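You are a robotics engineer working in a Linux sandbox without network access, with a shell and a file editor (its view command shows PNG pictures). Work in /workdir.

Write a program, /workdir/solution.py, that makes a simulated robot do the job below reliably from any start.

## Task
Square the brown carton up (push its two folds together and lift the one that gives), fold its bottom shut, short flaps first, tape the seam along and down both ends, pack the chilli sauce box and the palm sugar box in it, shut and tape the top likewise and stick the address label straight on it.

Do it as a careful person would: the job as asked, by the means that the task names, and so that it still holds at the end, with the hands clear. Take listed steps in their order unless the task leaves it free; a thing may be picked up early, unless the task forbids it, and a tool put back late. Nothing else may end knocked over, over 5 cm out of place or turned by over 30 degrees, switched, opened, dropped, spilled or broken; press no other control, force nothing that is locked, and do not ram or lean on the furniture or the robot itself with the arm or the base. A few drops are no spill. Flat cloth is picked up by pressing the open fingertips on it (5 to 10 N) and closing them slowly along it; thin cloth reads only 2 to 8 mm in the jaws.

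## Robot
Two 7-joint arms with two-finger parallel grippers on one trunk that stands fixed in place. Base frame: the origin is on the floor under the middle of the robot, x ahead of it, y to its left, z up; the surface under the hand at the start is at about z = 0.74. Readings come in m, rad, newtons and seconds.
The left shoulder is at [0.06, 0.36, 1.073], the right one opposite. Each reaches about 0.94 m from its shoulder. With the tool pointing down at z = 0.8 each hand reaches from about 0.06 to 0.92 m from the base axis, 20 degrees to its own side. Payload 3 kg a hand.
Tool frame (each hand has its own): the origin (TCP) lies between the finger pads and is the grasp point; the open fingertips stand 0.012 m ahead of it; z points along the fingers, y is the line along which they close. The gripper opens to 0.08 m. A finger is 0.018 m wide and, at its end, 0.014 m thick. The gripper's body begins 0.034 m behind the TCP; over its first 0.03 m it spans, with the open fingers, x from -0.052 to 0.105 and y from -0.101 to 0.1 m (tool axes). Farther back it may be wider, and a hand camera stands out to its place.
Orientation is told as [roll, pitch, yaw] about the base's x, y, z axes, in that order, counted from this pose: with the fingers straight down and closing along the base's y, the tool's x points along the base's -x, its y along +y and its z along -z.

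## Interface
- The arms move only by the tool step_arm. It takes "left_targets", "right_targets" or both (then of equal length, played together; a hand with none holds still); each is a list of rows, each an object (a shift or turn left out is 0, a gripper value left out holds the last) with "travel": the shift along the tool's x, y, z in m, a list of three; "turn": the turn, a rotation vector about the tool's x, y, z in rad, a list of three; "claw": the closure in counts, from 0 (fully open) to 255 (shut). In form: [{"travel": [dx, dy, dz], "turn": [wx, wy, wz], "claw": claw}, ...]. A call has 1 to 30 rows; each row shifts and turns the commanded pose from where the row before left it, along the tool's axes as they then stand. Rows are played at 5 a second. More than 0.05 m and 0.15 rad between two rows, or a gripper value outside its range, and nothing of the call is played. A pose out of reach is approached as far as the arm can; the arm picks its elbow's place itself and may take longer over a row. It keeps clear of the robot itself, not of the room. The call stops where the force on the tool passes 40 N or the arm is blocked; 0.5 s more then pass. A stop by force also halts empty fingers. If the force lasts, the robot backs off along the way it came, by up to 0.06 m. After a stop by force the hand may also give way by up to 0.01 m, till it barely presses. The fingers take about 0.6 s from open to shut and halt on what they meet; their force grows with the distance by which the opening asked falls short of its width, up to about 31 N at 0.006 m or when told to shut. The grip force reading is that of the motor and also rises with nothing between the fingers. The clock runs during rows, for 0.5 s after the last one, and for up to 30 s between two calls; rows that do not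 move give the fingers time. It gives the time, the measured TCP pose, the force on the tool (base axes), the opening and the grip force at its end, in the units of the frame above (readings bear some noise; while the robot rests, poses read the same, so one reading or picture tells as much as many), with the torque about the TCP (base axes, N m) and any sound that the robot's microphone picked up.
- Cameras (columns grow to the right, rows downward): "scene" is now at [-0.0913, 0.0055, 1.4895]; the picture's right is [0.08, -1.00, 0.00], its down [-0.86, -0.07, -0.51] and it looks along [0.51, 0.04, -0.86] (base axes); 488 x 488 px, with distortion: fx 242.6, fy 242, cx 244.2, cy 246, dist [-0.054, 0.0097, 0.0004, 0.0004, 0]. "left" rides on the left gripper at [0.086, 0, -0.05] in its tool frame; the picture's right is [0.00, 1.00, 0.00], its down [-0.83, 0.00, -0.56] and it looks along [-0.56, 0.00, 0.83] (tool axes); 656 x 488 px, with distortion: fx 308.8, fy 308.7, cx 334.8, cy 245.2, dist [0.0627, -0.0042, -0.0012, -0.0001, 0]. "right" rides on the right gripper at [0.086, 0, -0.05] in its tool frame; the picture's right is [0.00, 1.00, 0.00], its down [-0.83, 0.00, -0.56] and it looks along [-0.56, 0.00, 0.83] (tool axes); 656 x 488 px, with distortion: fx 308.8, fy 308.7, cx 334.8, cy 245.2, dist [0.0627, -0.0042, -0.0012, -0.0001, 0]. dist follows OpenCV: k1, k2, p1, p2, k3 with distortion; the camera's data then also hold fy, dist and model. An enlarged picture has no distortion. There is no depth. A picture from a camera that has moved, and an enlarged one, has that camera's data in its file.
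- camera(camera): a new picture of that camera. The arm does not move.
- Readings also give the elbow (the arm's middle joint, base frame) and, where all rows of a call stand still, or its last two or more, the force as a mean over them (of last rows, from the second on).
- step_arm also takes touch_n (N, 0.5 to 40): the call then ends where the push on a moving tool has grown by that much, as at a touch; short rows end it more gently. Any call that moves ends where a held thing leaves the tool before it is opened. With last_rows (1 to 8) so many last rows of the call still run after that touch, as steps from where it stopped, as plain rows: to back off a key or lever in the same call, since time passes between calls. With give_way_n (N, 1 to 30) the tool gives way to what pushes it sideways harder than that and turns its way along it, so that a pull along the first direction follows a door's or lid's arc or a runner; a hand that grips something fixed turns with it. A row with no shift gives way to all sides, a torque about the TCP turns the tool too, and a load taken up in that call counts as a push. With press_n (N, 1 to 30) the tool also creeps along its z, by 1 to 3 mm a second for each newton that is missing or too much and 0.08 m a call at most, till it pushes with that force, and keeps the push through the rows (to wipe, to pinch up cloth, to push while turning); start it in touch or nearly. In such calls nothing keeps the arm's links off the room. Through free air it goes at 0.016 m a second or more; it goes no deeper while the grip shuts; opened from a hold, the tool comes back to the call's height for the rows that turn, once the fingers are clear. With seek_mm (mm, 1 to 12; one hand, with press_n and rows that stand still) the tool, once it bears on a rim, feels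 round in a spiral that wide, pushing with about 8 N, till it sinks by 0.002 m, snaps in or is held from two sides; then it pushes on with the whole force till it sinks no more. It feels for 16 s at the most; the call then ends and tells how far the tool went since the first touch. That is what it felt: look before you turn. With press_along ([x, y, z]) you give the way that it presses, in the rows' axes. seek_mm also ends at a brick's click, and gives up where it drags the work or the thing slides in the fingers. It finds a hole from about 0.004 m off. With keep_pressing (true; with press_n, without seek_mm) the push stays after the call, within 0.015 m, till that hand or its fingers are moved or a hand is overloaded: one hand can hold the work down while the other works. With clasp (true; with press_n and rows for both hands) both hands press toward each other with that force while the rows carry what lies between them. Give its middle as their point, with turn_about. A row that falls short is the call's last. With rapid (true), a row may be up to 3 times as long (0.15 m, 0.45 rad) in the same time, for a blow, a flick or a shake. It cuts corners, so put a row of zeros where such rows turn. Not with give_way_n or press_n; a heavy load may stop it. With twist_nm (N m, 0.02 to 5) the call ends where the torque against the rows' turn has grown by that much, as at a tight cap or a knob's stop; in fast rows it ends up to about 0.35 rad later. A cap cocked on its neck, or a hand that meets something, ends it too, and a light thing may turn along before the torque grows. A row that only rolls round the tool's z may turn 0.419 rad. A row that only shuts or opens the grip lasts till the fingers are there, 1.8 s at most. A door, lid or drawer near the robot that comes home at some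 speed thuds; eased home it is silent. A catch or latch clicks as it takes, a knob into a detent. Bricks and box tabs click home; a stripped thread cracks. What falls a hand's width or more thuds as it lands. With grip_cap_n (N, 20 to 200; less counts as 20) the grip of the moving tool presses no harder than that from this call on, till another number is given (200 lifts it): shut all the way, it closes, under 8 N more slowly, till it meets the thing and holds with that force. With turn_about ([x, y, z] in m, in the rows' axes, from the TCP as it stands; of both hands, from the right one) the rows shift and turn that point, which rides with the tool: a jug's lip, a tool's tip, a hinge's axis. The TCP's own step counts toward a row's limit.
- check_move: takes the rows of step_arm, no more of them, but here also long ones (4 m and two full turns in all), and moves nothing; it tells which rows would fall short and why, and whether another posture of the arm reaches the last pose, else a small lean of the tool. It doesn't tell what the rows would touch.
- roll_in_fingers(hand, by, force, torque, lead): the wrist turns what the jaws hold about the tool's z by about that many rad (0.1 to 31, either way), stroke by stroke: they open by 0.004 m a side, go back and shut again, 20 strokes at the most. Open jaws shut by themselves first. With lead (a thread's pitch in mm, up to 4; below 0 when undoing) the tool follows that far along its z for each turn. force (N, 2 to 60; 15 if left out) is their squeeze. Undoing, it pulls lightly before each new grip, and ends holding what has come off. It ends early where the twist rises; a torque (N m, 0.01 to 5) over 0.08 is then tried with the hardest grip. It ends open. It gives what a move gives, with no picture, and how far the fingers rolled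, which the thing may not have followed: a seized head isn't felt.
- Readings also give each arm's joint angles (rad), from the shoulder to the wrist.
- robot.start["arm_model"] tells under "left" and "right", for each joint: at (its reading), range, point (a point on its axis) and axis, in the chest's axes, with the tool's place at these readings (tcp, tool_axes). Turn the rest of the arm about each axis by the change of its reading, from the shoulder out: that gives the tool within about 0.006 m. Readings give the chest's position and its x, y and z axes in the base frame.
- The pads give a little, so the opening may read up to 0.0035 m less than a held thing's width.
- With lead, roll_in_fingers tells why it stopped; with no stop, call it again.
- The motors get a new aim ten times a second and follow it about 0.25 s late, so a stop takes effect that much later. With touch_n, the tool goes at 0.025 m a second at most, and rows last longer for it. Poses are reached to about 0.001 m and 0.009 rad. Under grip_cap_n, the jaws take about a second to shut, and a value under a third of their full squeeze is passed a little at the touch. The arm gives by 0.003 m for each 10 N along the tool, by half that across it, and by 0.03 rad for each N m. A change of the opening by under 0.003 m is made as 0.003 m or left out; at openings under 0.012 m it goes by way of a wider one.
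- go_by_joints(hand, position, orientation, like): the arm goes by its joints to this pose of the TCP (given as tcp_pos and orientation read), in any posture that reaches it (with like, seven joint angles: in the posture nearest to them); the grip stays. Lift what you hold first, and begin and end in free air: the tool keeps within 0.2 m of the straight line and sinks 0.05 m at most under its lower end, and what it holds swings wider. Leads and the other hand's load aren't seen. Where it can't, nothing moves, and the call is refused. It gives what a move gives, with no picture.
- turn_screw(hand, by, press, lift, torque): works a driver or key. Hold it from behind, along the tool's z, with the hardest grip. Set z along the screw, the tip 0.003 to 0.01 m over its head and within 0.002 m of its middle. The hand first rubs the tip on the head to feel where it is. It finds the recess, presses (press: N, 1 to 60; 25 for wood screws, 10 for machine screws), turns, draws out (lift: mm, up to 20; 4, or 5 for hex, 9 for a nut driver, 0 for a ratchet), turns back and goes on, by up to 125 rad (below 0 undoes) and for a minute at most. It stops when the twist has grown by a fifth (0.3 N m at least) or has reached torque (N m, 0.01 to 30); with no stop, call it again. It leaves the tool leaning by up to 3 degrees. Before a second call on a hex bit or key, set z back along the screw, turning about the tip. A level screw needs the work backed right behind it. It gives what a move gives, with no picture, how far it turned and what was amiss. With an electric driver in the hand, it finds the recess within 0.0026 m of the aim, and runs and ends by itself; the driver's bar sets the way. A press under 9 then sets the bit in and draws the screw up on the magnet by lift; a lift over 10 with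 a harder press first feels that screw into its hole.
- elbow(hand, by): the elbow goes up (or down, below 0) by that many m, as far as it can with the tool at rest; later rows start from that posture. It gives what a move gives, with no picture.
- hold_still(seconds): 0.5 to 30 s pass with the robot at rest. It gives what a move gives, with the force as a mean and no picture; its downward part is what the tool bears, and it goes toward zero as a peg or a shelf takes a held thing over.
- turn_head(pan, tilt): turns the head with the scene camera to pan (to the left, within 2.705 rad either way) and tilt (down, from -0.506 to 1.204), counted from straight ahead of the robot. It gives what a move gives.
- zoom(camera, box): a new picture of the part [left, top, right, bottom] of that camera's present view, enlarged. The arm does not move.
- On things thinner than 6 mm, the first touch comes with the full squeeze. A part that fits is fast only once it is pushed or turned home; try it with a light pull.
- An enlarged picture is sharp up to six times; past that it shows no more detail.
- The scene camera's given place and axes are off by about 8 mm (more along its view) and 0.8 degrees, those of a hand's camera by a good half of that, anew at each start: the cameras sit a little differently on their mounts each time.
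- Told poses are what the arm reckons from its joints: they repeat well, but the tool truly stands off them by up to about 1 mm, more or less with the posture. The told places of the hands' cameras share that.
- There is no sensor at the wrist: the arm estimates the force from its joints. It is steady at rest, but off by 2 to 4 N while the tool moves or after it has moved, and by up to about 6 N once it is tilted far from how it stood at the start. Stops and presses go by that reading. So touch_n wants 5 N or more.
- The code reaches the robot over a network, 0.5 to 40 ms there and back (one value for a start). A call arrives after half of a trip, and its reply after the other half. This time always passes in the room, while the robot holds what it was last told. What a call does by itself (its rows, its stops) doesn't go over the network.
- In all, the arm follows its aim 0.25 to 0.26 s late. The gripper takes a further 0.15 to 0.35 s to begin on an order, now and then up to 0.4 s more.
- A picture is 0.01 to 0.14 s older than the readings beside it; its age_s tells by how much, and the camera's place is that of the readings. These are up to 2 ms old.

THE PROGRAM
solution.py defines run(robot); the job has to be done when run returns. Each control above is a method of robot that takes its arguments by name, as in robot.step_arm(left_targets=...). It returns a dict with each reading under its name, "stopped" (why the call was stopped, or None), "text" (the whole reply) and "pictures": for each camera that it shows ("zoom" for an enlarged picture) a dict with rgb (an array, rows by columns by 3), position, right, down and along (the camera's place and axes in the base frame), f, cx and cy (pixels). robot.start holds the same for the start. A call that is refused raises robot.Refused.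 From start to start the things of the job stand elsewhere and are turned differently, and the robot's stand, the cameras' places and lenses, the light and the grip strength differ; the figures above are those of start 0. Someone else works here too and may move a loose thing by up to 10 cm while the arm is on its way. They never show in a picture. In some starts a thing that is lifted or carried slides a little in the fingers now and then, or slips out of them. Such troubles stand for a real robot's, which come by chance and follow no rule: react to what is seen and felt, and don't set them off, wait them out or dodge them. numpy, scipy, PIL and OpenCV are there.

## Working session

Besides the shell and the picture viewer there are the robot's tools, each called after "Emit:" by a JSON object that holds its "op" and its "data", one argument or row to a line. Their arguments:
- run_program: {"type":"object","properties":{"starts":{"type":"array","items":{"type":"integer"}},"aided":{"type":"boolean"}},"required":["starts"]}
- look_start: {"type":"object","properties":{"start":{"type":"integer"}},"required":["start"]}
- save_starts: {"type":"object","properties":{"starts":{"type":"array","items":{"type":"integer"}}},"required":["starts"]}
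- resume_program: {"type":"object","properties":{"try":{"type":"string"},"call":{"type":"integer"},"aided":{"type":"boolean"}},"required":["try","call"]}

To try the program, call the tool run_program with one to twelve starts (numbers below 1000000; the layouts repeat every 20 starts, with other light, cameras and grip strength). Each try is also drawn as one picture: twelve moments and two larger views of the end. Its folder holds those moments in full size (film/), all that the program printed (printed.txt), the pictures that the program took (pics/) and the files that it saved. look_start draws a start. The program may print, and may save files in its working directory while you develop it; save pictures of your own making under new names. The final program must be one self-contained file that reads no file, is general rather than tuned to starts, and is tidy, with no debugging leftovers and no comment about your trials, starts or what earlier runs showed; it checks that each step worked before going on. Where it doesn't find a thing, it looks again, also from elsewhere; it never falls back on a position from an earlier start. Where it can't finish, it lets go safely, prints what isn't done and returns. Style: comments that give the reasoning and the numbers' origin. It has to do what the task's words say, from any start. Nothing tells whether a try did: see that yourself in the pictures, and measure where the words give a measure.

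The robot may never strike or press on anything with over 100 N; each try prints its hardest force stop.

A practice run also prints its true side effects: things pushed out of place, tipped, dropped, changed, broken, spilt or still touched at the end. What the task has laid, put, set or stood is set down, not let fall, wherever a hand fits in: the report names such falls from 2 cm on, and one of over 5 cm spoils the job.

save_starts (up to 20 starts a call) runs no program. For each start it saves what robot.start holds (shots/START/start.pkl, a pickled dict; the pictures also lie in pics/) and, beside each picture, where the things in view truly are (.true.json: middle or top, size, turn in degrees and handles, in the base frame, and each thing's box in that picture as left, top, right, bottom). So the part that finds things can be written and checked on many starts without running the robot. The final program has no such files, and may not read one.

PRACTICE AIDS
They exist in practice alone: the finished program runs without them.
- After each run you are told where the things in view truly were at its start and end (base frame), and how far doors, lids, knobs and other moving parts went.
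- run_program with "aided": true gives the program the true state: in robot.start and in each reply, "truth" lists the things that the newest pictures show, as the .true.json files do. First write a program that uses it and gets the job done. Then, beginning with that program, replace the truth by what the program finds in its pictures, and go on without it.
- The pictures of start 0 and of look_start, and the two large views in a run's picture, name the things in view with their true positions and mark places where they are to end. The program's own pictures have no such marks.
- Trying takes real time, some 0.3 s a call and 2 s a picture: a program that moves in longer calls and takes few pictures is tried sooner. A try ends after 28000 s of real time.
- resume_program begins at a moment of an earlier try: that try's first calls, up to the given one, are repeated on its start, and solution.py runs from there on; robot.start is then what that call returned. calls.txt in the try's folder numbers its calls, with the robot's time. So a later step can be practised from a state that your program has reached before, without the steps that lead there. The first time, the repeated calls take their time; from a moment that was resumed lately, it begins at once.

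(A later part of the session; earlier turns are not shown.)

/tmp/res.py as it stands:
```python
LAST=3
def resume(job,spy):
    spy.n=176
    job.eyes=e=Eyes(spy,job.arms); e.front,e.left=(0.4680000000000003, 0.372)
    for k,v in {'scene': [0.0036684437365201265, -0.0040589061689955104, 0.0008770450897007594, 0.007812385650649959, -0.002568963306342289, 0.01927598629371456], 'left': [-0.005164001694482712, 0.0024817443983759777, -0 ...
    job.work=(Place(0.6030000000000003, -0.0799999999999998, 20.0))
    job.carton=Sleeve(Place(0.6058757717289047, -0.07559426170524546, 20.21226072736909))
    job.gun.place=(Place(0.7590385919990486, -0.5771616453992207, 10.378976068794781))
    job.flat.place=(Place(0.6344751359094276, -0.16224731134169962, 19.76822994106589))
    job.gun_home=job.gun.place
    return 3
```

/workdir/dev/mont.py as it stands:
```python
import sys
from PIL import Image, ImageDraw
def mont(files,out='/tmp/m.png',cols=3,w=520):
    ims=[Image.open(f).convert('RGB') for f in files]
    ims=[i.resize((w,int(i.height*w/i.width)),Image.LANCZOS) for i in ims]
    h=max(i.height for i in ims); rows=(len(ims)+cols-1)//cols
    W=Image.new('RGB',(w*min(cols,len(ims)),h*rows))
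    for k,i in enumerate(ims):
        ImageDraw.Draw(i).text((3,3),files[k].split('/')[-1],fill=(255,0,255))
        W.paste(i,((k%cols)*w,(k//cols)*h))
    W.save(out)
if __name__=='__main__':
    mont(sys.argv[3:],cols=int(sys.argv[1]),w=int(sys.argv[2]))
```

View /workdir/runs/136_start1335/film.png

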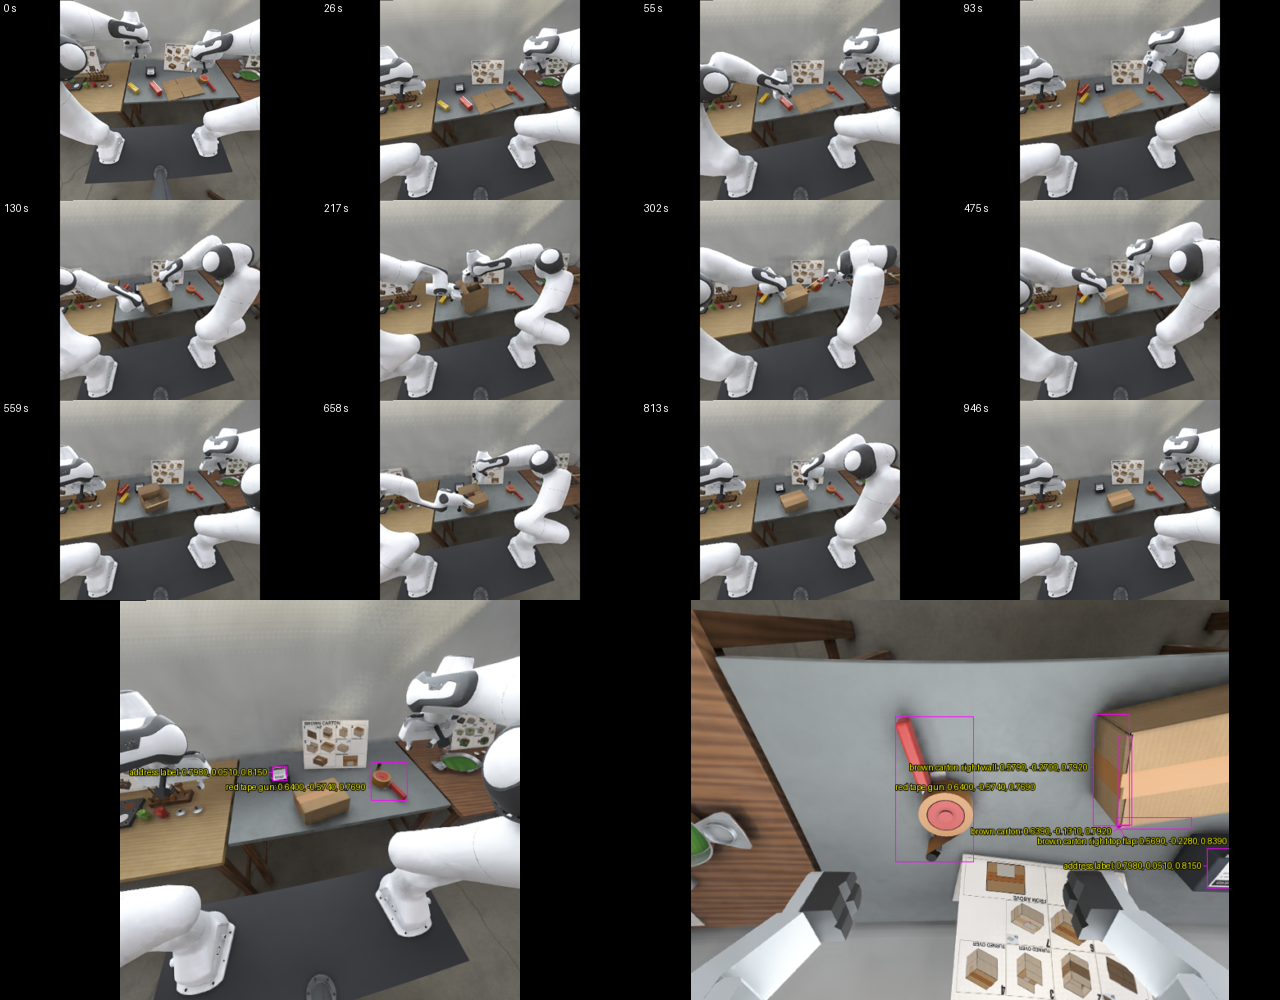

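```bash
cd /workdir; sed -n 1488,1766p solution.py
```

```text
# ---------------------------------------------------------------- label
# The label lies on the feeder at z = 0.815 and stands 24 mm out over its front.
LABEL_POSTURE = (-0.3, 0.9, 1.2, 2.0, -1.4, 0.7, 0.2)


def label_hand(place, x, z, pitch, *closure):
    """The left hand with its fingertips at (x, z) of `place`, pointing `pitch` ahead of straight down."""
    R = place.axes @ rot(Y, -pitch) @ down(-90)
    return (place(x, 0, z) - TIP * R[:, 2], R, *closure)


def take_label(arms, eyes, label):
    """Pinch the free end, and peel the rest off by drawing it up and over."""
    place = eyes.approach("left", label, lambda place: eyes.look_down("left", place.origin, place.yaw, 0.98))
    arms.swing("left", label_hand(place, -0.12, 0.93, 45), LABEL_POSTURE)
    arms.go("left", label_hand(place, -0.075, 0.83, 45, claw(0.036)), step=0.02)
    arms.go("left", [label_hand(place, x, z, 45) for x, z in ((-0.06, 0.815), (-0.039, 0.815), (-0.034, 0.827))], step=0.005)
    with suppress(Blocked):  # the stiff end may jerk the hand into line with it
        arms.grip("left", SHUT)
    arms.grip("left", SHUT)
    arms.go("left", [label_hand(place, *point) for point in
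                     ((-0.033, 0.835, 35), (-0.01, 0.865, 20), (0.03, 0.905, 10), (0.03, 0.975, 10))], step=0.01)


def lay_label(arms, spot, top):
    """Set the hanging end on the carton and draw the hand back and down, so that the label rolls out over `spot`."""
    arms.go("left", [label_hand(spot, -0.05, 1.0, 20), label_hand(spot, 0.002, top + 0.09, 35)], step=0.02)
    arms.go("left", [label_hand(spot, x, top + z, 35) for x, z in
                     ((0.002, 0.076), (-0.012, 0.06), (-0.024, 0.04), (-0.03, 0.022))], step=0.004)
    # Its glue holds on the left finger too, so the right hand keeps the laid end down.  Leaning by 30 degrees, it
    # clears the left hand by 25 mm, and its fingertips' lower edges stand 4.5 mm under their middle.
    R = spot.axes @ leaning(X, 30)
    pose = (spot(0.045, 0, top + 0.0045) - TIP * R[:, 2], R)
    with suppress(Blocked):
        arms.go("right", [(pose[0] - back * R[:, 2], R, claw(0.03)) for back in (0.2, 0.02)])
        arms.go("right", raised(pose, -0.0025), step=0.004)
    arms.grip("left", claw(0.014))
    arms.go("left", [label_hand(spot, -0.05, top + 0.025, 35), label_hand(spot, -0.08, top + 0.04, 35)], step=0.005)
    arms.shift("right", 0.02 * Z, step=0.01)


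def press_label(arms, spot, top):
    """Dab it down from end to end with two spread fingertips, 2.5 mm deep for about 8 N."""
    arms.withdraw("left")
    poses = [(spot(x, 0, top + TIP), spot.axes @ down(180)) for x in (0.045, 0.022, 0, -0.022, -0.045)]
    for pose in poses:
        arms.go("right", [raised(pose, 0.02), raised(pose, 0.005)], step=0.02)
        arms.go("right", [raised(pose, -0.0025)] * 3 + [raised(pose, 0.005)], step=0.003)


def label_slant(eyes, spot, top):
    """How many degrees the label on the carton lies askew; None if it is not there."""
    shape = [(corners + (top - FEEDER_TOP) * Z, colour) for corners, colour in LABEL]
    picture = eyes.close_up(shape, spot, 0.06)
    guesses = [spot.changed(x, y, yaw) for x in (0, -0.02, 0.02) for y in (0, -0.02, 0.02) for yaw in (0, -10, 10)]
    place, share = best_of(picture, shape, guesses)
    return abs(place.yaw - spot.yaw) if share > 0.6 else None


# ---------------------------------------------------------------- the job
class Job:
    def __init__(self, robot):
        self.robot, self.arms = robot, Arms(robot)
        self.flat = Thing("flat carton", [FLAT], range(-90, 90, 4), [FLAT_ROUGH])
        self.gun = Thing("tape gun", GUN_SHAPES, range(-180, 180, 6), GUN_ROUGHS, 0.45)  # right of the red box, which looks like it
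        self.label = Thing("address label", [LABEL], range(-60, 61, 5))
        self.feeder = Thing("label feeder", [FEEDER], ())
        self.chilli, self.sugar = Box("chilli sauce box", CHILLI, "red"), Box("palm sugar box", SUGAR, "yellow")
        self.chilli.beside, self.sugar.beside = [self.sugar, self.feeder, self.label], [self.chilli, self.feeder, self.label]
        self.eyes = self.work = self.carton = self.gun_home = None

    def steps(self):
        return [("make room for the carton", self.prepare),
                ("square the carton up", self.square_up),
                ("fold its bottom shut", lambda: self.shut(RIM_BOTTOM_UP)),
                ("tape its bottom", lambda: self.tape(RIM_BOTTOM_UP)),
                ("turn it upright", self.turn_upright),
                ("pack the chilli sauce box", lambda: self.pack(self.chilli, 1, 18, 0.8205)),
                ("pack the palm sugar box", lambda: self.pack(self.sugar, -1, 9, 0.808)),
                ("fold its top shut", lambda: self.shut(RIM_UPRIGHT)),
                ("tape its top", lambda: self.tape(RIM_UPRIGHT)),
                ("stick the label on", self.stick_label)]

    def see_carton(self, shape, state, near=None):
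        self.arms.withdraw()
        self.carton = self.eyes.locate(shape, Sleeve(near) if near else self.carton, state)

    def see_held_carton(self, rim):
        self.carton = self.eyes.locate(shut_shape(rim), self.carton, "shut", in_view=0.6)

    def prepare(self):
        self.arms.withdraw()
        self.eyes = Eyes(self.robot, self.arms)
        self.eyes.calibrate(self.flat)
        self.make_room()

    def make_room(self):
        """Park the boxes and slide the carton to the work place, one at a time, looking afresh after each."""
        eyes = self.eyes
        for _ in range(8):
            self.gun_home, self.feeder.place = eyes.find(self.gun), eyes.find(self.label)
            for thing in (self.chilli, self.sugar, self.flat):
                eyes.find(thing)
            fixed = self.feeder.footprint() + self.gun.footprint()
            best = choose_work_place(eyes.front, fixed)
            if not (self.work and self.work.near(best, 0.025, 6)):
                self.work = best
            goal = self.work.moved(0, -0.085)  # the flat carton's middle, with its lower long wall on the work place
            way = choose_sliding_way(self.flat.place, goal, fixed)
            for box, room in ((self.sugar, WORK_ROOM), (self.chilli, WORK_ROOM + WRIST_ROOM)):
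                taken = placed(self.work, room) + [footprint(FLAT_ROUGH, place)[0] for place in way]
                if gap(box.footprint(), taken) < 0.005:
                    spot = choose_parking(box, taken, eyes.front, eyes.left)
                    if not box.place.near(spot, 0.02, 180):
                        try:
                            park_box(self.arms, eyes, box, spot)
                            box.place = spot
                        except (Slipped, Blocked):
                            self.arms.release("left")
                        self.arms.withdraw("left")
                        break
            else:
                if self.flat.place.near(goal, 0.008, 2):
                    return
                with suppress(Blocked):
                    slide_flat(self.arms, way)
                self.arms.withdraw()
        raise Trouble("the work place does not come clear")

    def square_up(self):
        for _ in range(3):
            crease = self.flat.place.moved(0, -0.035)  # between the two lower walls
            if take_folds(self.arms, crease):
                break
            self.arms.withdraw()
            self.make_room()
        else:
            raise Trouble("the folds do not come between the hands")
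        open_sleeve(self.arms, crease)
        self.carton = Sleeve(self.flat.place.moved(0, 0.06), 17, lying=True)
        self.see_carton(LYING, "opened")
        stand_bottom_up(self.arms, self.carton, self.work)
        self.see_carton(open_shape(RIM_BOTTOM_UP), "standing on its flaps", self.work)
        spread(self.arms, self.carton, RIM_BOTTOM_UP, both=False)
        self.see_carton(open_shape(RIM_BOTTOM_UP, (0, 45)), "standing with its far flap spread")

    def shut(self, rim):
        arms, shape = self.arms, open_shape(rim, (45 * (rim == RIM_UPRIGHT), 45))
        for _ in range(3):
            with suppress(Blocked):
                fold_short_flaps(arms, self.carton, rim)
                fold_near_flap(arms, self.carton, rim)
                break
            self.see_carton(shape, "open")  # it has slid away from under the fingers
            swivel(arms, self.carton, self.work, HALF_LONG + BOARD, rim)
            self.see_carton(shape, "back at the work place", self.work)
        else:
            raise Trouble("the flaps do not stay down")
        fold_far_flap(arms, self.carton, rim)
        self.see_held_carton(rim)

    def tape(self, rim):
        """One strip up the right end and along the seam; then the carton is turned round for the other end."""
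        shape = shut_shape(rim)
        self.strip(rim, 0.112)
        self.see_carton(shape, "held shut by the tape")
        turn_round(self.arms, self.carton, self.work, rim + BOARD)
        self.see_carton(shape, "turned round", self.work)
        hold_seam(self.arms, self.carton, rim, 9)
        self.strip(rim, -0.06)
        self.see_carton(shape, "held shut by the tape")

    def strip(self, rim, until):
        """Lay a strip while the left hand holds the flaps; where it fails, another goes over it."""
        arms, eyes = self.arms, self.eyes
        for _ in range(8):
            try:
                self.fetch_gun()
                grip = see_grip(arms, eyes)
                if grip.slide < 0.02:  # else it is put down and taken afresh
                    lay_strip(arms, self.carton, rim, grip, until)
                    grip = see_grip(arms, eyes)
                put_gun(arms, self.gun_home, self.carton.yaw, grip)
            except (Slipped, Blocked):
                arms.release("right")
            self.tidy_gun()
            self.see_held_carton(rim)
            if tape_lies(arms, eyes, self.carton, rim, 0.105):
                return
            hold_seam(arms, self.carton, rim, 7)
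        raise Trouble("the tape does not lie along the seam")

    def fetch_gun(self):
        left_at = self.gun.place
        grip_gun(self.arms, self.eyes, self.gun)
        if not self.gun.place.near(left_at, 0.02, 10):  # someone has put it elsewhere, and there it shall stay
            self.gun_home = self.gun.place
        self.arms.go("right", raising_way(self.gun.place, self.carton.yaw, Grip())[1:], step=0.03)

    def tidy_gun(self):
        for _ in range(12):
            self.arms.grip("right", OPEN)
            self.arms.withdraw("right")
            if self.eyes.find(self.gun, ["right"]).near(self.gun_home, 0.02, 10) and self.gun.shape is GUN:
                return
            with suppress(Slipped, Blocked):
                right_gun(self.arms, self.eyes, self.gun, self.gun_home)
        raise Trouble("the gun does not come back to its place")

    def turn_upright(self):
        stand_upright(self.arms, self.carton, self.work)
        self.see_carton(open_shape(RIM_UPRIGHT), "upright", self.work)
        spread(self.arms, self.carton, RIM_UPRIGHT, both=True)
        self.see_carton(open_shape(RIM_UPRIGHT, (45, 45)), "upright with its flaps spread")

    def pack(self, box, *how):
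        arms, eyes, shape = self.arms, self.eyes, open_shape(RIM_UPRIGHT, (45, 45))
        for _ in range(4):
            eyes.find(box)
            try:
                grip_box(arms, eyes, box, PACKING_DEPTH)
                arms.shift("left", (1.02 - arms.aim["left"][0][2]) * Z, step=0.03)
                self.carton = eyes.locate(shape, self.carton, "open for packing", in_view=0.6)
                pack_box(arms, box, self.carton, *how)
            except (Slipped, Blocked):
                arms.release("left")
            done = packed(arms, eyes, box, self.carton)
            self.see_carton(shape, "open for packing")
            if done:
                box.place = None
                return
        raise Trouble(f"the {box.name} is not in the carton")

    def stick_label(self):
        arms, eyes, top = self.arms, self.eyes, RIM_UPRIGHT + BOARD
        room = placed(eyes.find(self.label), LABEL_ROOM)
        clear = next(place for y in np.arange(0, 1, 0.01) for place in [self.carton.changed(0, -y, 0)]
                     if gap(footprint(shut_shape(RIM_UPRIGHT), place), room) > 0.01)
        if not clear.near(self.carton, 0.005, 1):
            swivel(arms, self.carton, clear, HALF_LONG + BOARD, top)
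            self.see_carton(shut_shape(RIM_UPRIGHT), "clear of the feeder", clear)
        for _ in range(3):
            spot = self.carton.moved(0.045, 0).turned(-90)  # on the far flap, which carries all of it
            with suppress(Slipped):
                if fit([eyes.close_up(LABEL, self.label.place)], LABEL, self.label.place)[1] > 0.6:
                    take_label(arms, eyes, self.label)
                else:  # neither on the feeder nor on the carton, it clings to a finger
                    arms.grip("left", SHUT)
                    arms.swing("left", label_hand(spot, -0.12, 1.05, 20), LABEL_POSTURE)
                lay_label(arms, spot, top)
                press_label(arms, spot, top)
            self.see_carton(shut_shape(RIM_UPRIGHT), "shut")
            slant = label_slant(eyes, self.carton.moved(0.045, 0).turned(-90), top)
            if slant is not None:
                if slant > 5:
                    raise Trouble(f"the label lies {slant:.0f} degrees askew")
                return
        raise Trouble("the label does not come onto the carton")

    def let_go(self):
        for hand in HANDS:
            with suppress(Trouble, self.robot.Refused):
                self.arms.release(hand)
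                self.arms.withdraw(hand)


def run(robot):
    job = Job(robot)
    steps = job.steps()
    for done, (_, step) in enumerate(steps):
        try:
            step()
        except (Trouble, robot.Refused) as trouble:
            job.let_go()
            print(f"Stopped, since {trouble}.  Not done: {'; '.join(name for name, _ in steps[done:])}.")
            return
    print("The carton is packed, taped and labelled.")
```

```bash
cd /workdir/dev; P=/workdir/runs/136_start1335/pics; rm -f /tmp/m.png; python3 mont.py 3 500 $P/560_zoom.png $P/561_zoom.png $P/563_left.png; cat all.sh; cat wrap.py; cat ed.py; sed -n 555,610p ../solution.py
```

```text
#!/bin/bash
cd /workdir/dev; ./mk.sh core.py sight.py shapes.py plan.py eyes.py carton.py flaps.py gun.py boxes.py label.py job.py "$@"
# ---- development wrapper
import sys, pickle, time, traceback
Place.__repr__=lambda s:'(%.4f, %.4f, %.1f deg)'%(*s.origin[:2],s.yaw)
LOG=open('trace.txt','w'); TRUTH={}; SNAP=set()
def where():
    return [(f.name,f.lineno) for f in traceback.extract_stack() if f.name not in ('g','where','bend','move','go','shift','grip','rest','swing','order','<lambda>','look','close_up','w') and f.filename==where.__code__.co_filename][2:]
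class Spy:
    def __init__(s,r): s.r=r; s.start=r.start; s.Refused=r.Refused; s.n=0; s.last=''; s.T={}; s.t=0
    def __getattr__(s,k):
        f=getattr(s.r,k)
        def g(**kw):
            try: o=f(**kw)
            except s.Refused as e: print('REFUSED after',s.n,k,where()[-1:],e); raise
            s.n+=1; W=where(); tag='/'.join(w[0] for w in W[-2:-1])+' %s:%d'%(W[-1] if W else ('',0)); s.t=o.get('t',s.t)
            if o.get('pictures') and o.get('truth'): s.T={t['name']:t for t in o['truth']}; TRUTH[s.n]=(tag,s.T)
            l=[x for x in o.get('text','').splitlines() if 'stops so far' in x]; h=[x for x in o.get('text','').splitlines() if x.startswith('heard')]
            if 'left_tcp_pos' in o and not o.get('pictures'):
                print(s.n,'%.0f'%s.t,k[:4],tag,*['%s%s F%s w%.4f q%s'%(c[0],np.round(o[c+'_tcp_pos'],3),np.round(o[c+'_contact_force']),o[c+'_width'],np.round(o[c+'_joint angles'],1)) for c in HANDS if c+'_targets' in kw or kw.get('hand')==c],o.get('stopped') or '',*h,file=LOG,flush=True)
            else: print(s.n,k,tag,kw.get('camera'),file=LOG,flush=True)
            if (o.get('stopped') and not ('touch_n' in kw and 'as much as was asked' in o['stopped'])) or (l and l[0]!=s.last and ': 0' not in l[0]): print('SPY',s.n,tag,o.get('stopped'),l)
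            if any('thud' in x for x in h): print('SPY',s.n,tag,h)
            if l: s.last=l[0]
            if W and W[-1][0] in SNAP and k=='step_arm': s.n+=1; s.r.zoom(camera='scene',box=[130,130,330,330])
            return o
        return g
def true_place(T,name):
    if name=='carton':
        t=T.get('brown carton'); P=lambda n:T.get('brown carton %s wall'%n,{}).get('centre')
        if not t: return
        yaw=wrap(t['yaw']+90-15,180)+15
        if t['centre'][2]<0.75: c=t['centre']
        elif P('back'): c=(np.array(P('back'))+t['centre'])/2
        elif P('left') and P('right'): c=(np.array(P('left'))+P('right'))/2
        else: return
        return Place(*c[:2],yaw)
    t=T.get({'flat carton':'brown carton','tape gun':'red tape gun'}.get(name,name))
    if t:
        P=Place(*t['centre'][:2],t['yaw']+(90 if name in('flat carton','address label') else 0))
        return P.moved(0,-0.085) if name=='flat carton' else P
def err(spy,name,P):
    Q=true_place(spy.T,name)
    return '%s %s'%(name.split()[-1 if 'box' not in name else 0],P)+(' err %.1f %.1f %.1f'%(*Q.local(P.origin)[:2]*1000,wrap(P.yaw-Q.yaw,180)) if Q else '')
_fit=fit; SH=[0]
def fit(*a,**k):
    r=_fit(*a,**k); SH[0]=r[0].share=r[1]; return r
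def hook(cls,name,say):
    f=getattr(cls,name) if cls else globals()[name]
    def w(*a,**k):
        r=f(*a,**k); say(r,*a,**k); return r
    setattr(cls,name,w) if cls else globals().__setitem__(name,w)
def run(robot):
    np.set_printoptions(suppress=True,linewidth=250); spy=Spy(robot); t0=time.time()
    def note(*a): print('#',*a,file=LOG,flush=True)
    hook(Eyes,'find',lambda r,e,t,*a,**k:note('find',err(spy,t.name,r),'%.2f'%SH[0]))
    hook(Eyes,'approach',lambda r,e,h,t,l:note('approach',err(spy,t.name,r),'%.2f'%SH[0]))
    _loc=Eyes.locate
    def loc(e,s,p,st,**k):
        try: return _loc(e,s,p,st,**k)
        except Trouble:
            Q=true_place(spy.T,'carton'); print('LOCATE FAILED',spy.n,st,'%.2f'%SH[0],Q)
            if not Q: raise
            return Sleeve(Q,p.skew,p.lying)
    Eyes.locate=loc
    hook(Eyes,'locate',lambda r,e,s,p,st,**k:note('locate',st,err(spy,'carton',r),'skew %.1f'%r.skew,'%.2f'%getattr(r,'share',0)))
    hook(Eyes,'calibrate',lambda r,e,t:note('calibrate',err(spy,t.name,t.place),'edges %.3f %.3f'%(e.front,e.left)))
    hook(None,'see_grip',lambda r,*a:note('grip %.4f 43'%r.slide))
    hook(None,'choose_work_place',lambda r,*a:note('work',r))
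    hook(None,'label_slant',lambda r,*a:print('label slant',r))
    hook(None,'tape_lies',lambda r,*a:r or print('TAPE NOT SEEN',spy.n))
    hook(None,'packed',lambda r,*a:r or print('NOT PACKED',spy.n))
    job=Job(spy); steps=job.steps()
    try:
        first=resume(job,spy) if 'resume' in globals() else 0
        if 'extra' in globals(): extra(job,spy)
        for i,(name,step) in list(enumerate(steps+[('end',None)]))[first:]:
            pickle.dump(dict(mounts=job.eyes and job.eyes.mounts,edges=job.eyes and (job.eyes.front,job.eyes.left),**{k:p and (*p.origin[:2],p.yaw) for k,p in dict(work=job.work,carton=job.carton,gun=job.gun.place,flat=job.flat.place).items()}),open('state%d.pkl'%i,'wb'))
            note('STEP',i,name,'call',spy.n)
            if i>=min(LAST,len(steps)): break
            step()
        print('done t=%.0f calls %d real %.0f'%(spy.t,spy.n,time.time()-t0))
    except Trouble as e:
        print('TROUBLE call',spy.n,e,[(f.name,f.lineno) for f in traceback.extract_tb(e.__traceback__)][1:])
        spy.zoom(camera='scene',box=[100,100,400,400]); job.let_go()
    finally: pickle.dump(TRUTH,open('truth.pkl','wb'))
LAST=99
def sub(f,a,b):
    f='/workdir/dev/'+f; s=open(f).read(); assert s.count(a)==1,(f,a,s.count(a)); open(f,'w').write(s.replace(a,b))
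def cut(f,a,b,new):
    f='/workdir/dev/'+f; s=open(f).read(); i=s.index(a); j=s.index(b,i) if b else len(s); open(f,'w').write(s[:i]+new+s[j:])
    (handle, _), (roll, _), _ = shape
    end, run = handle[:4].mean(0), handle[4] - handle[0]
    return [(end + share * run + block((-run[0] / 6, run[0] / 6), (-0.015, 0.015), (-0.013, 0.013)), "red") for share in (0.2, 0.55)
            ] + [(roll.mean(0) + block((-0.05, 0.05), (-0.024, 0.024), (-0.03, 0.03)), "warm")]


# On its roll, the gun may come to rest at any pitch from its handle on the table to its nose on the table.
GUN_ON_ROLLER, GUN_RAISED, GUN_ON_NOSE = gun_on_edge(-1, 6.5), gun_on_edge(1, -25), gun_on_edge(1, -50)
GUN_SHAPES = [GUN, GUN_OVER, gun_on_edge(1, 21), gun_on_edge(1, 0), GUN_ON_ROLLER, GUN_ON_NOSE, GUN_RAISED]
GUN_ROUGHS = [GUN, GUN_OVER, *map(gun_on_edge_rough, GUN_SHAPES[2:])]
# The feeder is told in its label's place.
FEEDER_TOP = 0.815
FEEDER = [(block((-0.033, 0.085), (-0.06, 0.06), (TABLE, FEEDER_TOP)), None)]
LABEL = [(block((-0.057, 0.057), (-0.038, 0.038), (FEEDER_TOP,)), "white")]


# ---------------------------------------------------------------- room on the table
def patch(xs, ys):
    return block(xs, ys, (TABLE,))[[0, 2, 3, 1]]


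def footprint(shape, place):
    """The shape's parts seen from above, as convex polygons."""
    return [place.points(corners[hull(corners[:, :2])]) for corners, _ in shape]


def gap(these, those):
    """The least room between two lists of convex polygons (below 0: they overlap)."""
    def apart(a, b):
        sides = np.roll(a, -1, 0) - a
        outward = np.column_stack([sides[:, 1], -sides[:, 0]]) / np.linalg.norm(sides, axis=1)[:, None]
        return ((b @ outward.T).min(0) - (a * outward).sum(1)).max()

    return min(max(apart(a[:, :2], b[:, :2]), apart(b[:, :2], a[:, :2])) for a in these for b in those)


# What the carton, the hands and the left wrist sweep round the work place, lower than the other things' tops.
WORK_ROOM = [patch((-0.15, 0.15), (-0.295, 0.25)), patch((-0.105, 0.105), (-0.345, 0.31))]
WRIST_ROOM = [patch((-0.06, 0.1), (0.31, 0.46))]
# What the open fingers need round a box's middle.
FINGER_ROOM = [patch((-0.02, 0.02), (-0.06, 0.06))]
# What the left hand and its camera sweep before the label, in the label's place.
LABEL_ROOM = [patch((-0.2, 0), (-0.05, 0.115))]
BOX_REACH = 0.77  # from the shoulder: so far out, a hand that points down still lifts a box over the carton


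def stretch(place):
    return np.linalg.norm(place.origin - SHOULDER["left"])


def placed(place, polygons):
    return [place.points(polygon) for polygon in polygons]


def choose_work_place(front, fixed):
    """Near the table's front edge, and as near as `fixed` things allow to where both arms have most range in their joints."""
```

View /tmp/m.png

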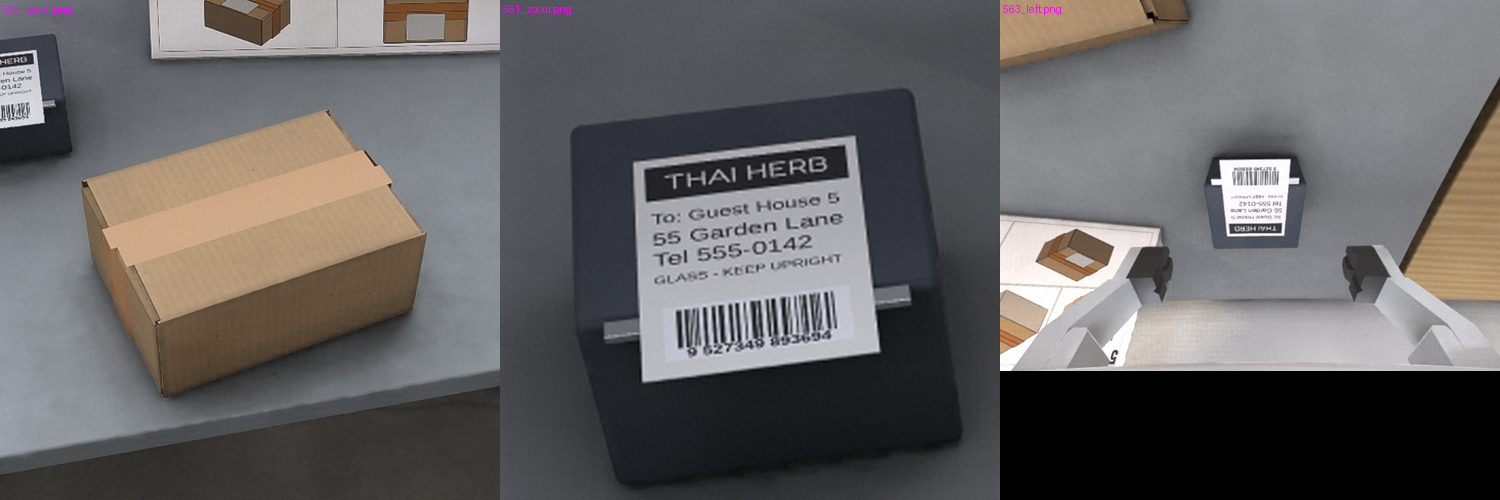

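```bash
cd /workdir/dev; cat res.py; cat mk.sh; cat xfar.py | head -30; sed -n 1,330p core.py
```

```text
"""res.py RUN STEP [LAST] [extra.py] -> builds solution.py for resuming; prints the call"""
import sys,pickle,glob,re,subprocess,numpy as np
run=glob.glob('/workdir/runs/%03d_start%s'%(int(sys.argv[1].split(':')[0]),(sys.argv[1].split(':')+['*'])[1]))[0]; i=int(sys.argv[2]); last=int(sys.argv[3]) if len(sys.argv)>3 else 99
S=pickle.load(open(run+'/state%d.pkl'%i,'rb')); tr=open(run+'/trace.txt').read()
call=int(re.search(r'# STEP %d .* call (\d+)'%i,tr).group(1))
src='''LAST=%d
def resume(job,spy):
    spy.n=%d
    job.eyes=e=Eyes(spy,job.arms); e.front,e.left=%r
    for k,v in %r.items(): e.mounts[k][:]=v
'''%(last,call,tuple(map(float,S['edges'])),{k:v.tolist() for k,v in S['mounts'].items()})
for k,t in(('work','job.work'),('carton','job.carton'),('gun','job.gun.place'),('flat','job.flat.place')):
    if S[k]: src+='    %s=%s(Place%r)\n'%(t,'Sleeve'*(k=='carton'),tuple(map(float,S[k])))
src+='    job.gun_home=job.gun.place\n'
src+='    return %d\n'%i
open('/tmp/res.py','w').write(src); subprocess.run(['/workdir/dev/all.sh','wrap.py','/tmp/res.py']+sys.argv[4:]); print(run.split('/')[-1],call)
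#!/bin/bash
# mk.sh files... -> solution.py
cd /workdir/dev; for f in "$@"; do cat $f; echo; echo; done > /workdir/solution.py; python3 -m py_compile /workdir/solution.py && wc -l /workdir/solution.py
LAST=0
def extra(job,spy):
    a=job.arms; job.prepare(); e=job.eyes
    for box in (max((job.chilli,job.sugar),key=lambda b:stretch(b.place)),):
      for k in range(3):
        e.find(box); others=box.neighbours()
        spots=[Place(x,y,box.place.yaw) for x in np.arange(0.7,0.95,0.01) for y in np.arange(0.0,e.left-0.03,0.02)]
        def cost(P):
            rub=min(gap(footprint(box.shape,box.place.toward(P,s)),others) for s in (0.2,0.4,0.6,0.8,1))
            return abs(stretch(P)-(0.875,0.84,0.8)[k])+20*max(0.003-rub,0)+20*max(footprint(box.shape,P)[0][:,0].max()-e.front-0.55,0)+20*max(-0.01-on_table(footprint(box.shape,P),e.front,e.left),0)
        P=min(spots,key=cost)
        p,R=over_box(box,box.place,0.1); a.go('left',[raised((p,R),0.1),(p,R)])
        top,R=over_box(box,box.place,0); out=P.origin-SHOULDER['left']; R=rot(np.cross(out,Z),28)@down(bearing(out))
        a.go('left',[(top-TIP*R[:,2]+0.05*Z,R,claw(0.025)),(top-TIP*R[:,2]+0.012*Z,R)]); a.draw('left',0.018,P.origin-box.place.origin); a.withdraw('left'); e.find(box); s0=stretch(box.place); n0=spy.n; P0=box.place
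        try:
            grip_box(a,e,box,PACKING_DEPTH); print(box.name,'goal %.3f from %.3f'%(stretch(P),s0),P0,'gripped at %.3f'%stretch(box.place),'calls',spy.n-n0)
            a.shift("left", (1.02 - a.aim["left"][0][2]) * Z, step=0.03)
        except Trouble as t: print(box.name,'from %.3f'%s0,P0,'FAILED',t)
        a.release('left'); a.withdraw('left')
"""Set up a flat carton, pack two boxes in it, tape it shut and label it.

Every thing is found by fitting the outline of its shape to the cameras' pictures, and each step is
checked the same way, or by force, grip width or sound.  The carton is first slid to a work place that
both arms reach well.  It is squared there, stood on its top flaps while the bottom is shut and taped,
and then turned upright.  Lengths are in m, angles in degrees, forces in N.
"""
from contextlib import suppress

import cv2
import numpy as np
from scipy import ndimage, optimize
from scipy.spatial.transform import Rotation

X, Y, Z = np.eye(3)
HANDS = ("left", "right")
TABLE = 0.74
TIP = 0.012  # the fingertips stand this far ahead of the TCP
OPEN, SHUT = 0, 255


class Trouble(Exception):
    """A step did not come out as it should."""


class Blocked(Trouble):
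    """A hand did not get where it was to go."""


class Short(Blocked):
    """A pose is out of the arm's reach."""


class Declined(Blocked):
    """The robot refused a call, or broke it off."""


class Slipped(Trouble):
    """The held thing left the fingers."""


# ---------------------------------------------------------------- geometry

def sin(degrees):
    return np.sin(np.radians(degrees))


def cos(degrees):
    return np.cos(np.radians(degrees))


def unit(v):
    return np.asarray(v, float) / np.linalg.norm(v)


def rot(axis, degrees):
    return Rotation.from_rotvec(unit(axis) * np.radians(degrees)).as_matrix()


def wrap(degrees, period=360):
    return (degrees + period / 2) % period - period / 2


def bearing(v):
    return np.degrees(np.arctan2(v[1], v[0]))


def at_height(p, z):
    return np.array([p[0], p[1], z])


def down(yaw=0):
    """Fingers straight down; at yaw 0 they close along y and the camera is on the robot's side."""
    return rot(Z, yaw) @ np.diag([-1.0, 1.0, -1.0])


def leaning(outward, lean):
    """Wrist leant `lean` degrees toward the level direction `outward`, camera on that side."""
    z = -cos(lean) * Z - sin(lean) * outward
    x = cos(lean) * outward - sin(lean) * Z
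    return np.column_stack([x, np.cross(z, x), z])


def claw(opening):
    return int(round(255 * max(1 - opening / 0.08, 0)))


def raised(pose, by, *closure):
    return (pose[0] + by * Z, pose[1], *closure)


class Place:
    """A spot on the table with a heading: local x and y are shifted and turned, z stays the height."""
    SLACK = np.array([0.001, 0.001, 0.3])  # changes of about the same weight in a fit

    def __init__(self, x, y, yaw=0.0):
        self.origin = np.array([x, y, 0.0])
        self.yaw = yaw
        self.axes = rot(Z, yaw)

    def __call__(self, *p):
        return self.origin + self.axes @ np.ravel(p)

    def points(self, local):
        return self.origin + local @ self.axes.T

    def local(self, p):
        return (np.asarray(p) - self.origin) @ self.axes

    def way(self, poses):
        return [(self(p), self.axes @ R, *rest) for p, R, *rest in poses]

    def toward(self, other, share):
        spot = self.origin + share * (other.origin - self.origin)
        return Place(*spot[:2], self.yaw + share * (other.yaw - self.yaw))

    def changed(self, x, y, yaw):
        return Place(self.origin[0] + x, self.origin[1] + y, self.yaw + yaw)

    def moved(self, x, y):
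        return Place(*self(x, y, 0)[:2], self.yaw)

    def turned(self, degrees):
        return self.changed(0, 0, degrees)

    def near(self, other, distance, degrees):
        return np.linalg.norm(self.origin - other.origin) < distance and abs(wrap(self.yaw - other.yaw)) < degrees


# ---------------------------------------------------------------- motion
SHOULDER = {"left": np.array([0.06, 0.36, 0]), "right": np.array([0.06, -0.36, 0])}
REST = {"left": (np.array([0.42, 0.33, 1.11]), down()), "right": (np.array([0.45, -0.52, 1.14]), down())}
ELBOW_UP = (0, -0.1, 0, 2.4, 0, 0.85, 0)


class Arms:
    """Turns poses in the base frame into the relative rows of step_arm."""

    def __init__(self, robot):
        self.robot = robot
        self.reading = robot.start
        self.aim = {hand: self.pose(hand) for hand in HANDS}

    def pose(self, hand):
        turn = Rotation.from_euler("xyz", self.reading[hand + "_orientation"]).as_matrix()
        return np.array(self.reading[hand + "_tcp_pos"]), turn @ down()

    def force(self, hand):
        return np.array(self.reading[hand + "_contact_force"])

    def width(self, hand):
        return self.reading[hand + "_width"]

    def holds(self, hand):
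        return self.reading[hand + "_finger_force"] > 10 and self.width(hand) > 0.01

    def heard(self, sound):
        return any(sound in line for line in self.reading["text"].splitlines() if line.startswith("heard"))

    def move(self, left=None, right=None, step=0.045, turn=0.14, **options):
        """Go through the poses (position, axes[, claw]) in straight lines, both hands in step.

        `step` (m) and `turn` (rad) are the longest row, at 5 rows a second.  Returns True where
        an asked-for touch ended the move; any other stop, or falling short, raises Trouble.
        """
        ways = {hand: way if isinstance(way, list) else [way]
                for hand, way in zip(HANDS, (left, right)) if way is not None}
        rows = {hand: [] for hand in ways}
        poses = {hand: [self.aim[hand]] for hand in ways}
        for goals in zip(*ways.values()):
            legs = []
            for hand, goal in zip(ways, goals):
                p, R = poses[hand][-1]
                legs.append((hand, p, R, goal[0] - p, Rotation.from_matrix(R.T @ goal[1]).as_rotvec(), goal[2:]))
            count = max(max(np.linalg.norm(leg[3]) / step, np.linalg.norm(leg[4]) / turn) for leg in legs)
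            count = max(1, int(np.ceil(count - 1e-6)))
            for hand, p, R, shift, spin, closure in legs:
                for i in range(1, count + 1):
                    row = {"travel": (poses[hand][-1][1].T @ shift / count).tolist(), "turn": (spin / count).tolist()}
                    if closure and i == 1:
                        row["claw"] = int(closure[0])
                    rows[hand].append(row)
                    poses[hand].append((p + shift * i / count, R @ Rotation.from_rotvec(spin * i / count).as_matrix()))
        total = len(next(iter(rows.values())))
        for first in range(0, total, 30):
            for hand in ways:
                self.aim[hand] = poses[hand][min(first + 30, total)]
            if self.order(self.robot.step_arm, ways, **{hand + "_targets": rows[hand][first:first + 30] for hand in ways}, **options):
                return True
        return False

    def bend(self, step, **ways):
        """Go slowly from pose to pose, since creases resist a quick bend; one that stops the arms is tried again at half the speed."""
        for goals in zip(*ways.values()):
            try:
                self.move(**dict(zip(ways, goals)), step=step)
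            except Blocked:
                self.move(**dict(zip(ways, goals)), step=step / 2)

    def order(self, control, moved, **arguments):
        """Make a call that moves these hands.  Where it ends early, the next rows go on from where they are."""
        try:
            self.reading = control(**arguments)
        except self.robot.Refused as refusal:
            self.reading = self.robot.hold_still(seconds=0.5)
            self.aim.update({hand: self.pose(hand) for hand in moved})
            raise Declined(str(refusal))
        stopped = self.reading["stopped"]
        short = [line for hand in moved for line in self.reading["text"].splitlines()
                 if line.startswith(hand + " hand out of reach") and self.off_aim(hand, 0.003)]
        if stopped or short:
            self.aim.update({hand: self.pose(hand) for hand in (HANDS if stopped else moved)})
        if stopped and "left the tool" in stopped:
            raise Slipped(stopped)
        if stopped and "touch_n" not in arguments:
            raise Blocked(stopped)
        if short:
            raise Short(" ".join(short))
        return bool(stopped)

    def swing(self, hand, pose, like):
        """Go by the joints, into the posture nearest to `like`, so that what follows starts well within their range.

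        Where the robot finds no way, the posture is taken up earlier, and the rest of the way is straight.
        """
        turn = Rotation.from_matrix(pose[1] @ down().T).as_euler("xyz").tolist()
        for early in (0, 0.3, 0.6, 1):
            p = pose[0] + early * (self.aim[hand][0] - pose[0])
            with suppress(Declined):
                self.order(self.robot.go_by_joints, [hand], hand=hand, position=p.tolist(), orientation=turn, like=list(like))
                self.aim[hand] = self.pose(hand)
                break
        if early:
            self.go(hand, pose[:2])

    def off_aim(self, hand, distance):
        (p, R), (aim_p, aim_R) = self.pose(hand), self.aim[hand]
        return np.linalg.norm(p - aim_p) > distance or Rotation.from_matrix(R.T @ aim_R).magnitude() > 10 * distance

    def go(self, hand, way, **options):
        return self.move(**{hand: way}, **options)

    def shifted(self, hand, by, *closure):
        p, R = self.aim[hand]
        return (p + by, R, *closure)

    def shift(self, hand, by, **options):
        return self.go(hand, self.shifted(hand, by), **options)

    def grip(self, hand, closure):
        self.order(self.robot.step_arm, [hand], **{hand + "_targets": [{"claw": int(closure)}]})
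        return self.width(hand)

    def draw(self, hand, depth, by):
        """Lower the fingertips onto the thing that lies within `depth` under them, draw it along under a steady press, and rise."""
        with suppress(Blocked):
            self.shift(hand, -depth * Z, step=0.004, touch_n=12)
            self.go(hand, [self.aim[hand]] * 5 + [self.shifted(hand, by)], step=0.005, press_n=12, press_along=(-Z @ self.aim[hand][1]).tolist())
        self.aim[hand] = self.pose(hand)  # the press has moved it
        self.shift(hand, 0.06 * Z, step=0.02)

    def release(self, hand):
        """Lower what the hand still holds till it stands, and open the fingers."""
        if self.holds(hand):
            p, R = self.aim[hand]
            with suppress(Blocked, Slipped):
                self.go(hand, (at_height(p, TABLE + 0.025), R), step=0.004, touch_n=6)
        self.grip(hand, OPEN)

    def withdraw(self, *hands):
        """Up over everything on the table, then out of the head's view.

        The way up is straight, unless the arm is too stretched for that.  Only the second half of the
        way back goes by the joints, since the hand may then sink by 5 cm and swing wide.
        """
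        for hand in hands or HANDS:
            (p, R), rest = self.aim[hand], REST[hand][0]
            if np.linalg.norm(p - rest) > 0.005:
                for slant in (0, 0.2):
                    with suppress(Short):
                        self.go(hand, [(at_height(p + slant * (rest - p), max(p[2], 1.05)), R), (at_height((p + rest) / 2, 1.12), R)])
                    if self.aim[hand][0][2] > 1.04:
                        break
                self.swing(hand, REST[hand], ELBOW_UP)
```

```bash
cd /workdir/dev; cat eyes.py; cat labset.py
```

```text
# ---------------------------------------------------------------- finding things
def within(hand, p, radius):
    """The point, drawn in level toward the hand's shoulder till it lies no farther from it than `radius`."""
    out = at_height(p, 0) - SHOULDER[hand]
    return p - out * max(0, 1 - radius / np.linalg.norm(out))


class Thing:
    """A loose thing: the shapes that it may lie in, the headings to try and, if given, plainer shapes to search for.

    The search for it begins `inset` from the table's left end.
    """

    def __init__(self, name, shapes, yaws, roughs=None, inset=-0.05):
        self.name, self.shapes, self.yaws, self.roughs, self.inset = name, shapes, yaws, roughs or shapes, inset
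        self.shape, self.place = shapes[0], None

    def footprint(self):
        return footprint(self.shape, self.place)

    def best_fit(self, picture, shape, place):
        """Shape, place and share of the outline found, starting from this guess.

        From some sides one shape half fits another, so a middling fit is compared with those of the others.  A hand's
        picture holds all of the thing even where the guess is far out, so it is also searched after a poor fit.
        """
        fits = [(shape, *fit([picture], shape, place))]
        if len(self.shapes) > 1 and 0.3 * picture.enlarged <= fits[0][2] < 0.8:
            fits += [(other, *fit([picture], other, guess)) for other, rough in zip(self.shapes, self.roughs)
                     for guess in search(picture, rough, *around(place, 0.08 if picture.enlarged else 0.13), self.yaws)
                     if all(picture.holds(picture.project(guess(corners.mean(0)))) for corners, _ in rough)]
        return max(fits, key=lambda result: result[2] + 0.1 * (result[0] is self.shapes[0]))  # the first shape is the likeliest


class Eyes:
    def __init__(self, robot, arms):
        self.robot, self.arms = robot, arms
        self.mounts = {camera: np.zeros(6) for camera in ("scene", *HANDS)}
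        robot.turn_head(pan=-0.2, tilt=0.85)  # has the whole reach of both arms in view
        self.scene = self.look("scene")
        self.front, self.left = table_edges(self.scene)

    def look(self, camera):
        return Picture(self.robot.camera(camera=camera)["pictures"][camera], self.mounts[camera])

    def close_up(self, shape, place, margin=0.04):
        """An enlarged picture of the shape from the head, which stays as it is."""
        corners = place.points(np.vstack([corners for corners, _ in shape]))
        pixels = self.scene.project(corners)
        half = min(np.ptp(pixels, axis=0).max() / 2 + margin * self.scene.scale(corners).max(), self.scene.size.min() / 2)
        middle = np.clip((pixels.min(0) + pixels.max(0)) / 2, half, self.scene.size - half)
        box = [int(v) for v in (*(middle - half), *(middle + half))]
        return Picture(self.robot.zoom(camera="scene", box=box)["pictures"]["zoom"], self.mounts["scene"])

    def look_down(self, hand, target, yaw, height=1.02):
        """The hand's picture from above, with `target` in its middle, as far as the arm's reach allows."""
        # The camera stands 0.086 behind the TCP and looks 34 degrees ahead.
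        p = at_height(target, height) - rot(Z, yaw) @ X * (0.6 * (height + 0.05 - TABLE) - 0.086)
        with suppress(Short):
            self.arms.go(hand, (within(hand, p, 0.72), down(yaw)))
        return self.look(hand)

    def find(self, thing, hands=HANDS, least=0.6):
        """Look where the thing was last; else search the table from the head, and then with the cameras of these (free) hands.

        It is found once the share `least` of its outline lies on edges in a picture.
        """
        def pictures():
            yield self.look("scene")
            for hand in hands:
                for y in (0.25, -0.05) if hand == "left" else (-0.6, -0.3):
                    yield self.look_down(hand, (self.front + 0.2, y), 0, 1.12)
                self.arms.withdraw(hand)

        def guesses():
            if thing.place:
                yield self.close_up(thing.shape, thing.place), thing.shape, thing.place
            for picture in pictures():
                table = (self.front, self.front + 0.57), (self.left - 1.28, self.left - thing.inset)
                found = [(rank, shape, place) for shape, rough in zip(thing.shapes, thing.roughs)
                         for rank, place in enumerate(search(picture, rough, *table, thing.yaws))]
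                for _, shape, place in sorted(found, key=lambda guess: guess[0]):
                    yield self.close_up(shape, place) if picture.mount is self.mounts["scene"] else picture, shape, place

        for guess in guesses():
            shape, place, share = thing.best_fit(*guess)
            if share > least:
                self.arms.withdraw(*hands)
                thing.shape, thing.place = shape, place
                return place
        raise Trouble(f"the {thing.name} is not to be seen")

    def calibrate(self, flat):
        """Find how the three cameras sit on their mounts, from five views of the flat carton."""
        def view(camera, picture):
            seen = search(picture, FLAT_ROUGH, *around(place, 0.05), place.yaw + np.arange(-3, 4, 3))
            return camera, picture, best_of(picture, flat.shape, [place, *seen])[0]

        for _ in range(3):
            flat.place = None
            place = self.find(flat, least=0.4)  # till the mounts are known, the outline misses by a few mm
            views = [view("scene", self.close_up(flat.shape, place))]
            for hand, side in zip(HANDS, (1, -1)):
                for y, yaw in ((0.05, 90), (0.17, 10)):
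                    views.append(view(hand, self.look_down(hand, place(0, side * y, 0), place.yaw - side * yaw)))
                self.arms.withdraw(hand)
            flat.place, share = adjust(views, flat.shape, place)
            # The views only agree if the carton lay still all the while.
            self.scene = self.look("scene")
            if share > 0.6 and fit([self.close_up(flat.shape, place)], flat.shape, flat.place)[0].near(flat.place, 0.003, 1):
                self.front, self.left = table_edges(self.scene)
                return
            for mount in self.mounts.values():
                mount[:] = 0
        raise Trouble("the cameras do not agree on where the carton lies")

    def approach(self, hand, thing, look):
        """Bring the hand over the thing, which may have been moved meanwhile; `look` goes there and takes the picture."""
        for _ in range(4):
            expected = thing.place
            shape, place, share = thing.best_fit(look(expected), thing.shape, expected)
            if share > 0.5:
                thing.shape, thing.place = shape, place
                if place.near(expected, 0.015, 8):
                    return place
            else:
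                self.arms.withdraw(hand)
                self.find(thing, [hand])
        raise Trouble(f"the {thing.name} is not where the head sees it")

    def locate(self, shape, place, state, in_view=1.0):
        """Check that the carton has this shape and stands near `place`; gives its exact place.

        `in_view` is the share of its outline that the left arm is sure to leave free.
        """
        reaches = (0.02, 0.012, 0.006, 0.004)
        for _ in range(3):
            picture = self.close_up(shape, place, 0.06)
            seen, share = fit([picture], shape, place, reaches)
            if share < 0.8 * in_view:
                shifts = grid(*[np.arange(-0.09, 0.1, 0.03)] * 2, 0).reshape(-1, 3)
                seen, share = best_of(picture, shape, [place.changed(*shift) for shift in shifts], reaches=reaches)
            if share > 0.65 * in_view and seen.near(place, 0.04, 10):
                return seen
            place = seen
        raise Trouble(f"the carton is not {state}")
import sys,glob,pickle,numpy as np,re
for run in sorted(glob.glob('/workdir/runs/1[01]*')):
    try: T=pickle.load(open(run+'/truth.pkl','rb'))
    except: continue
    ks=[k for k in T if 'label_slant' in T[k][0]]
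    if not ks: continue
    t=T[ks[-1]][1]; L=t.get('address label'); C=t.get('brown carton')
    if not(L and C): continue
    a=np.radians((C['yaw']+90-15+90)%180-90+15); d=np.array(L['centre'])-C['centre']
    along=-(-np.sin(a)*d[0]+np.cos(a)*d[1])
    print(run[14:], 'tip %.4f z %.4f'%(along+0.057,L['centre'][2]),end=' | ')
```

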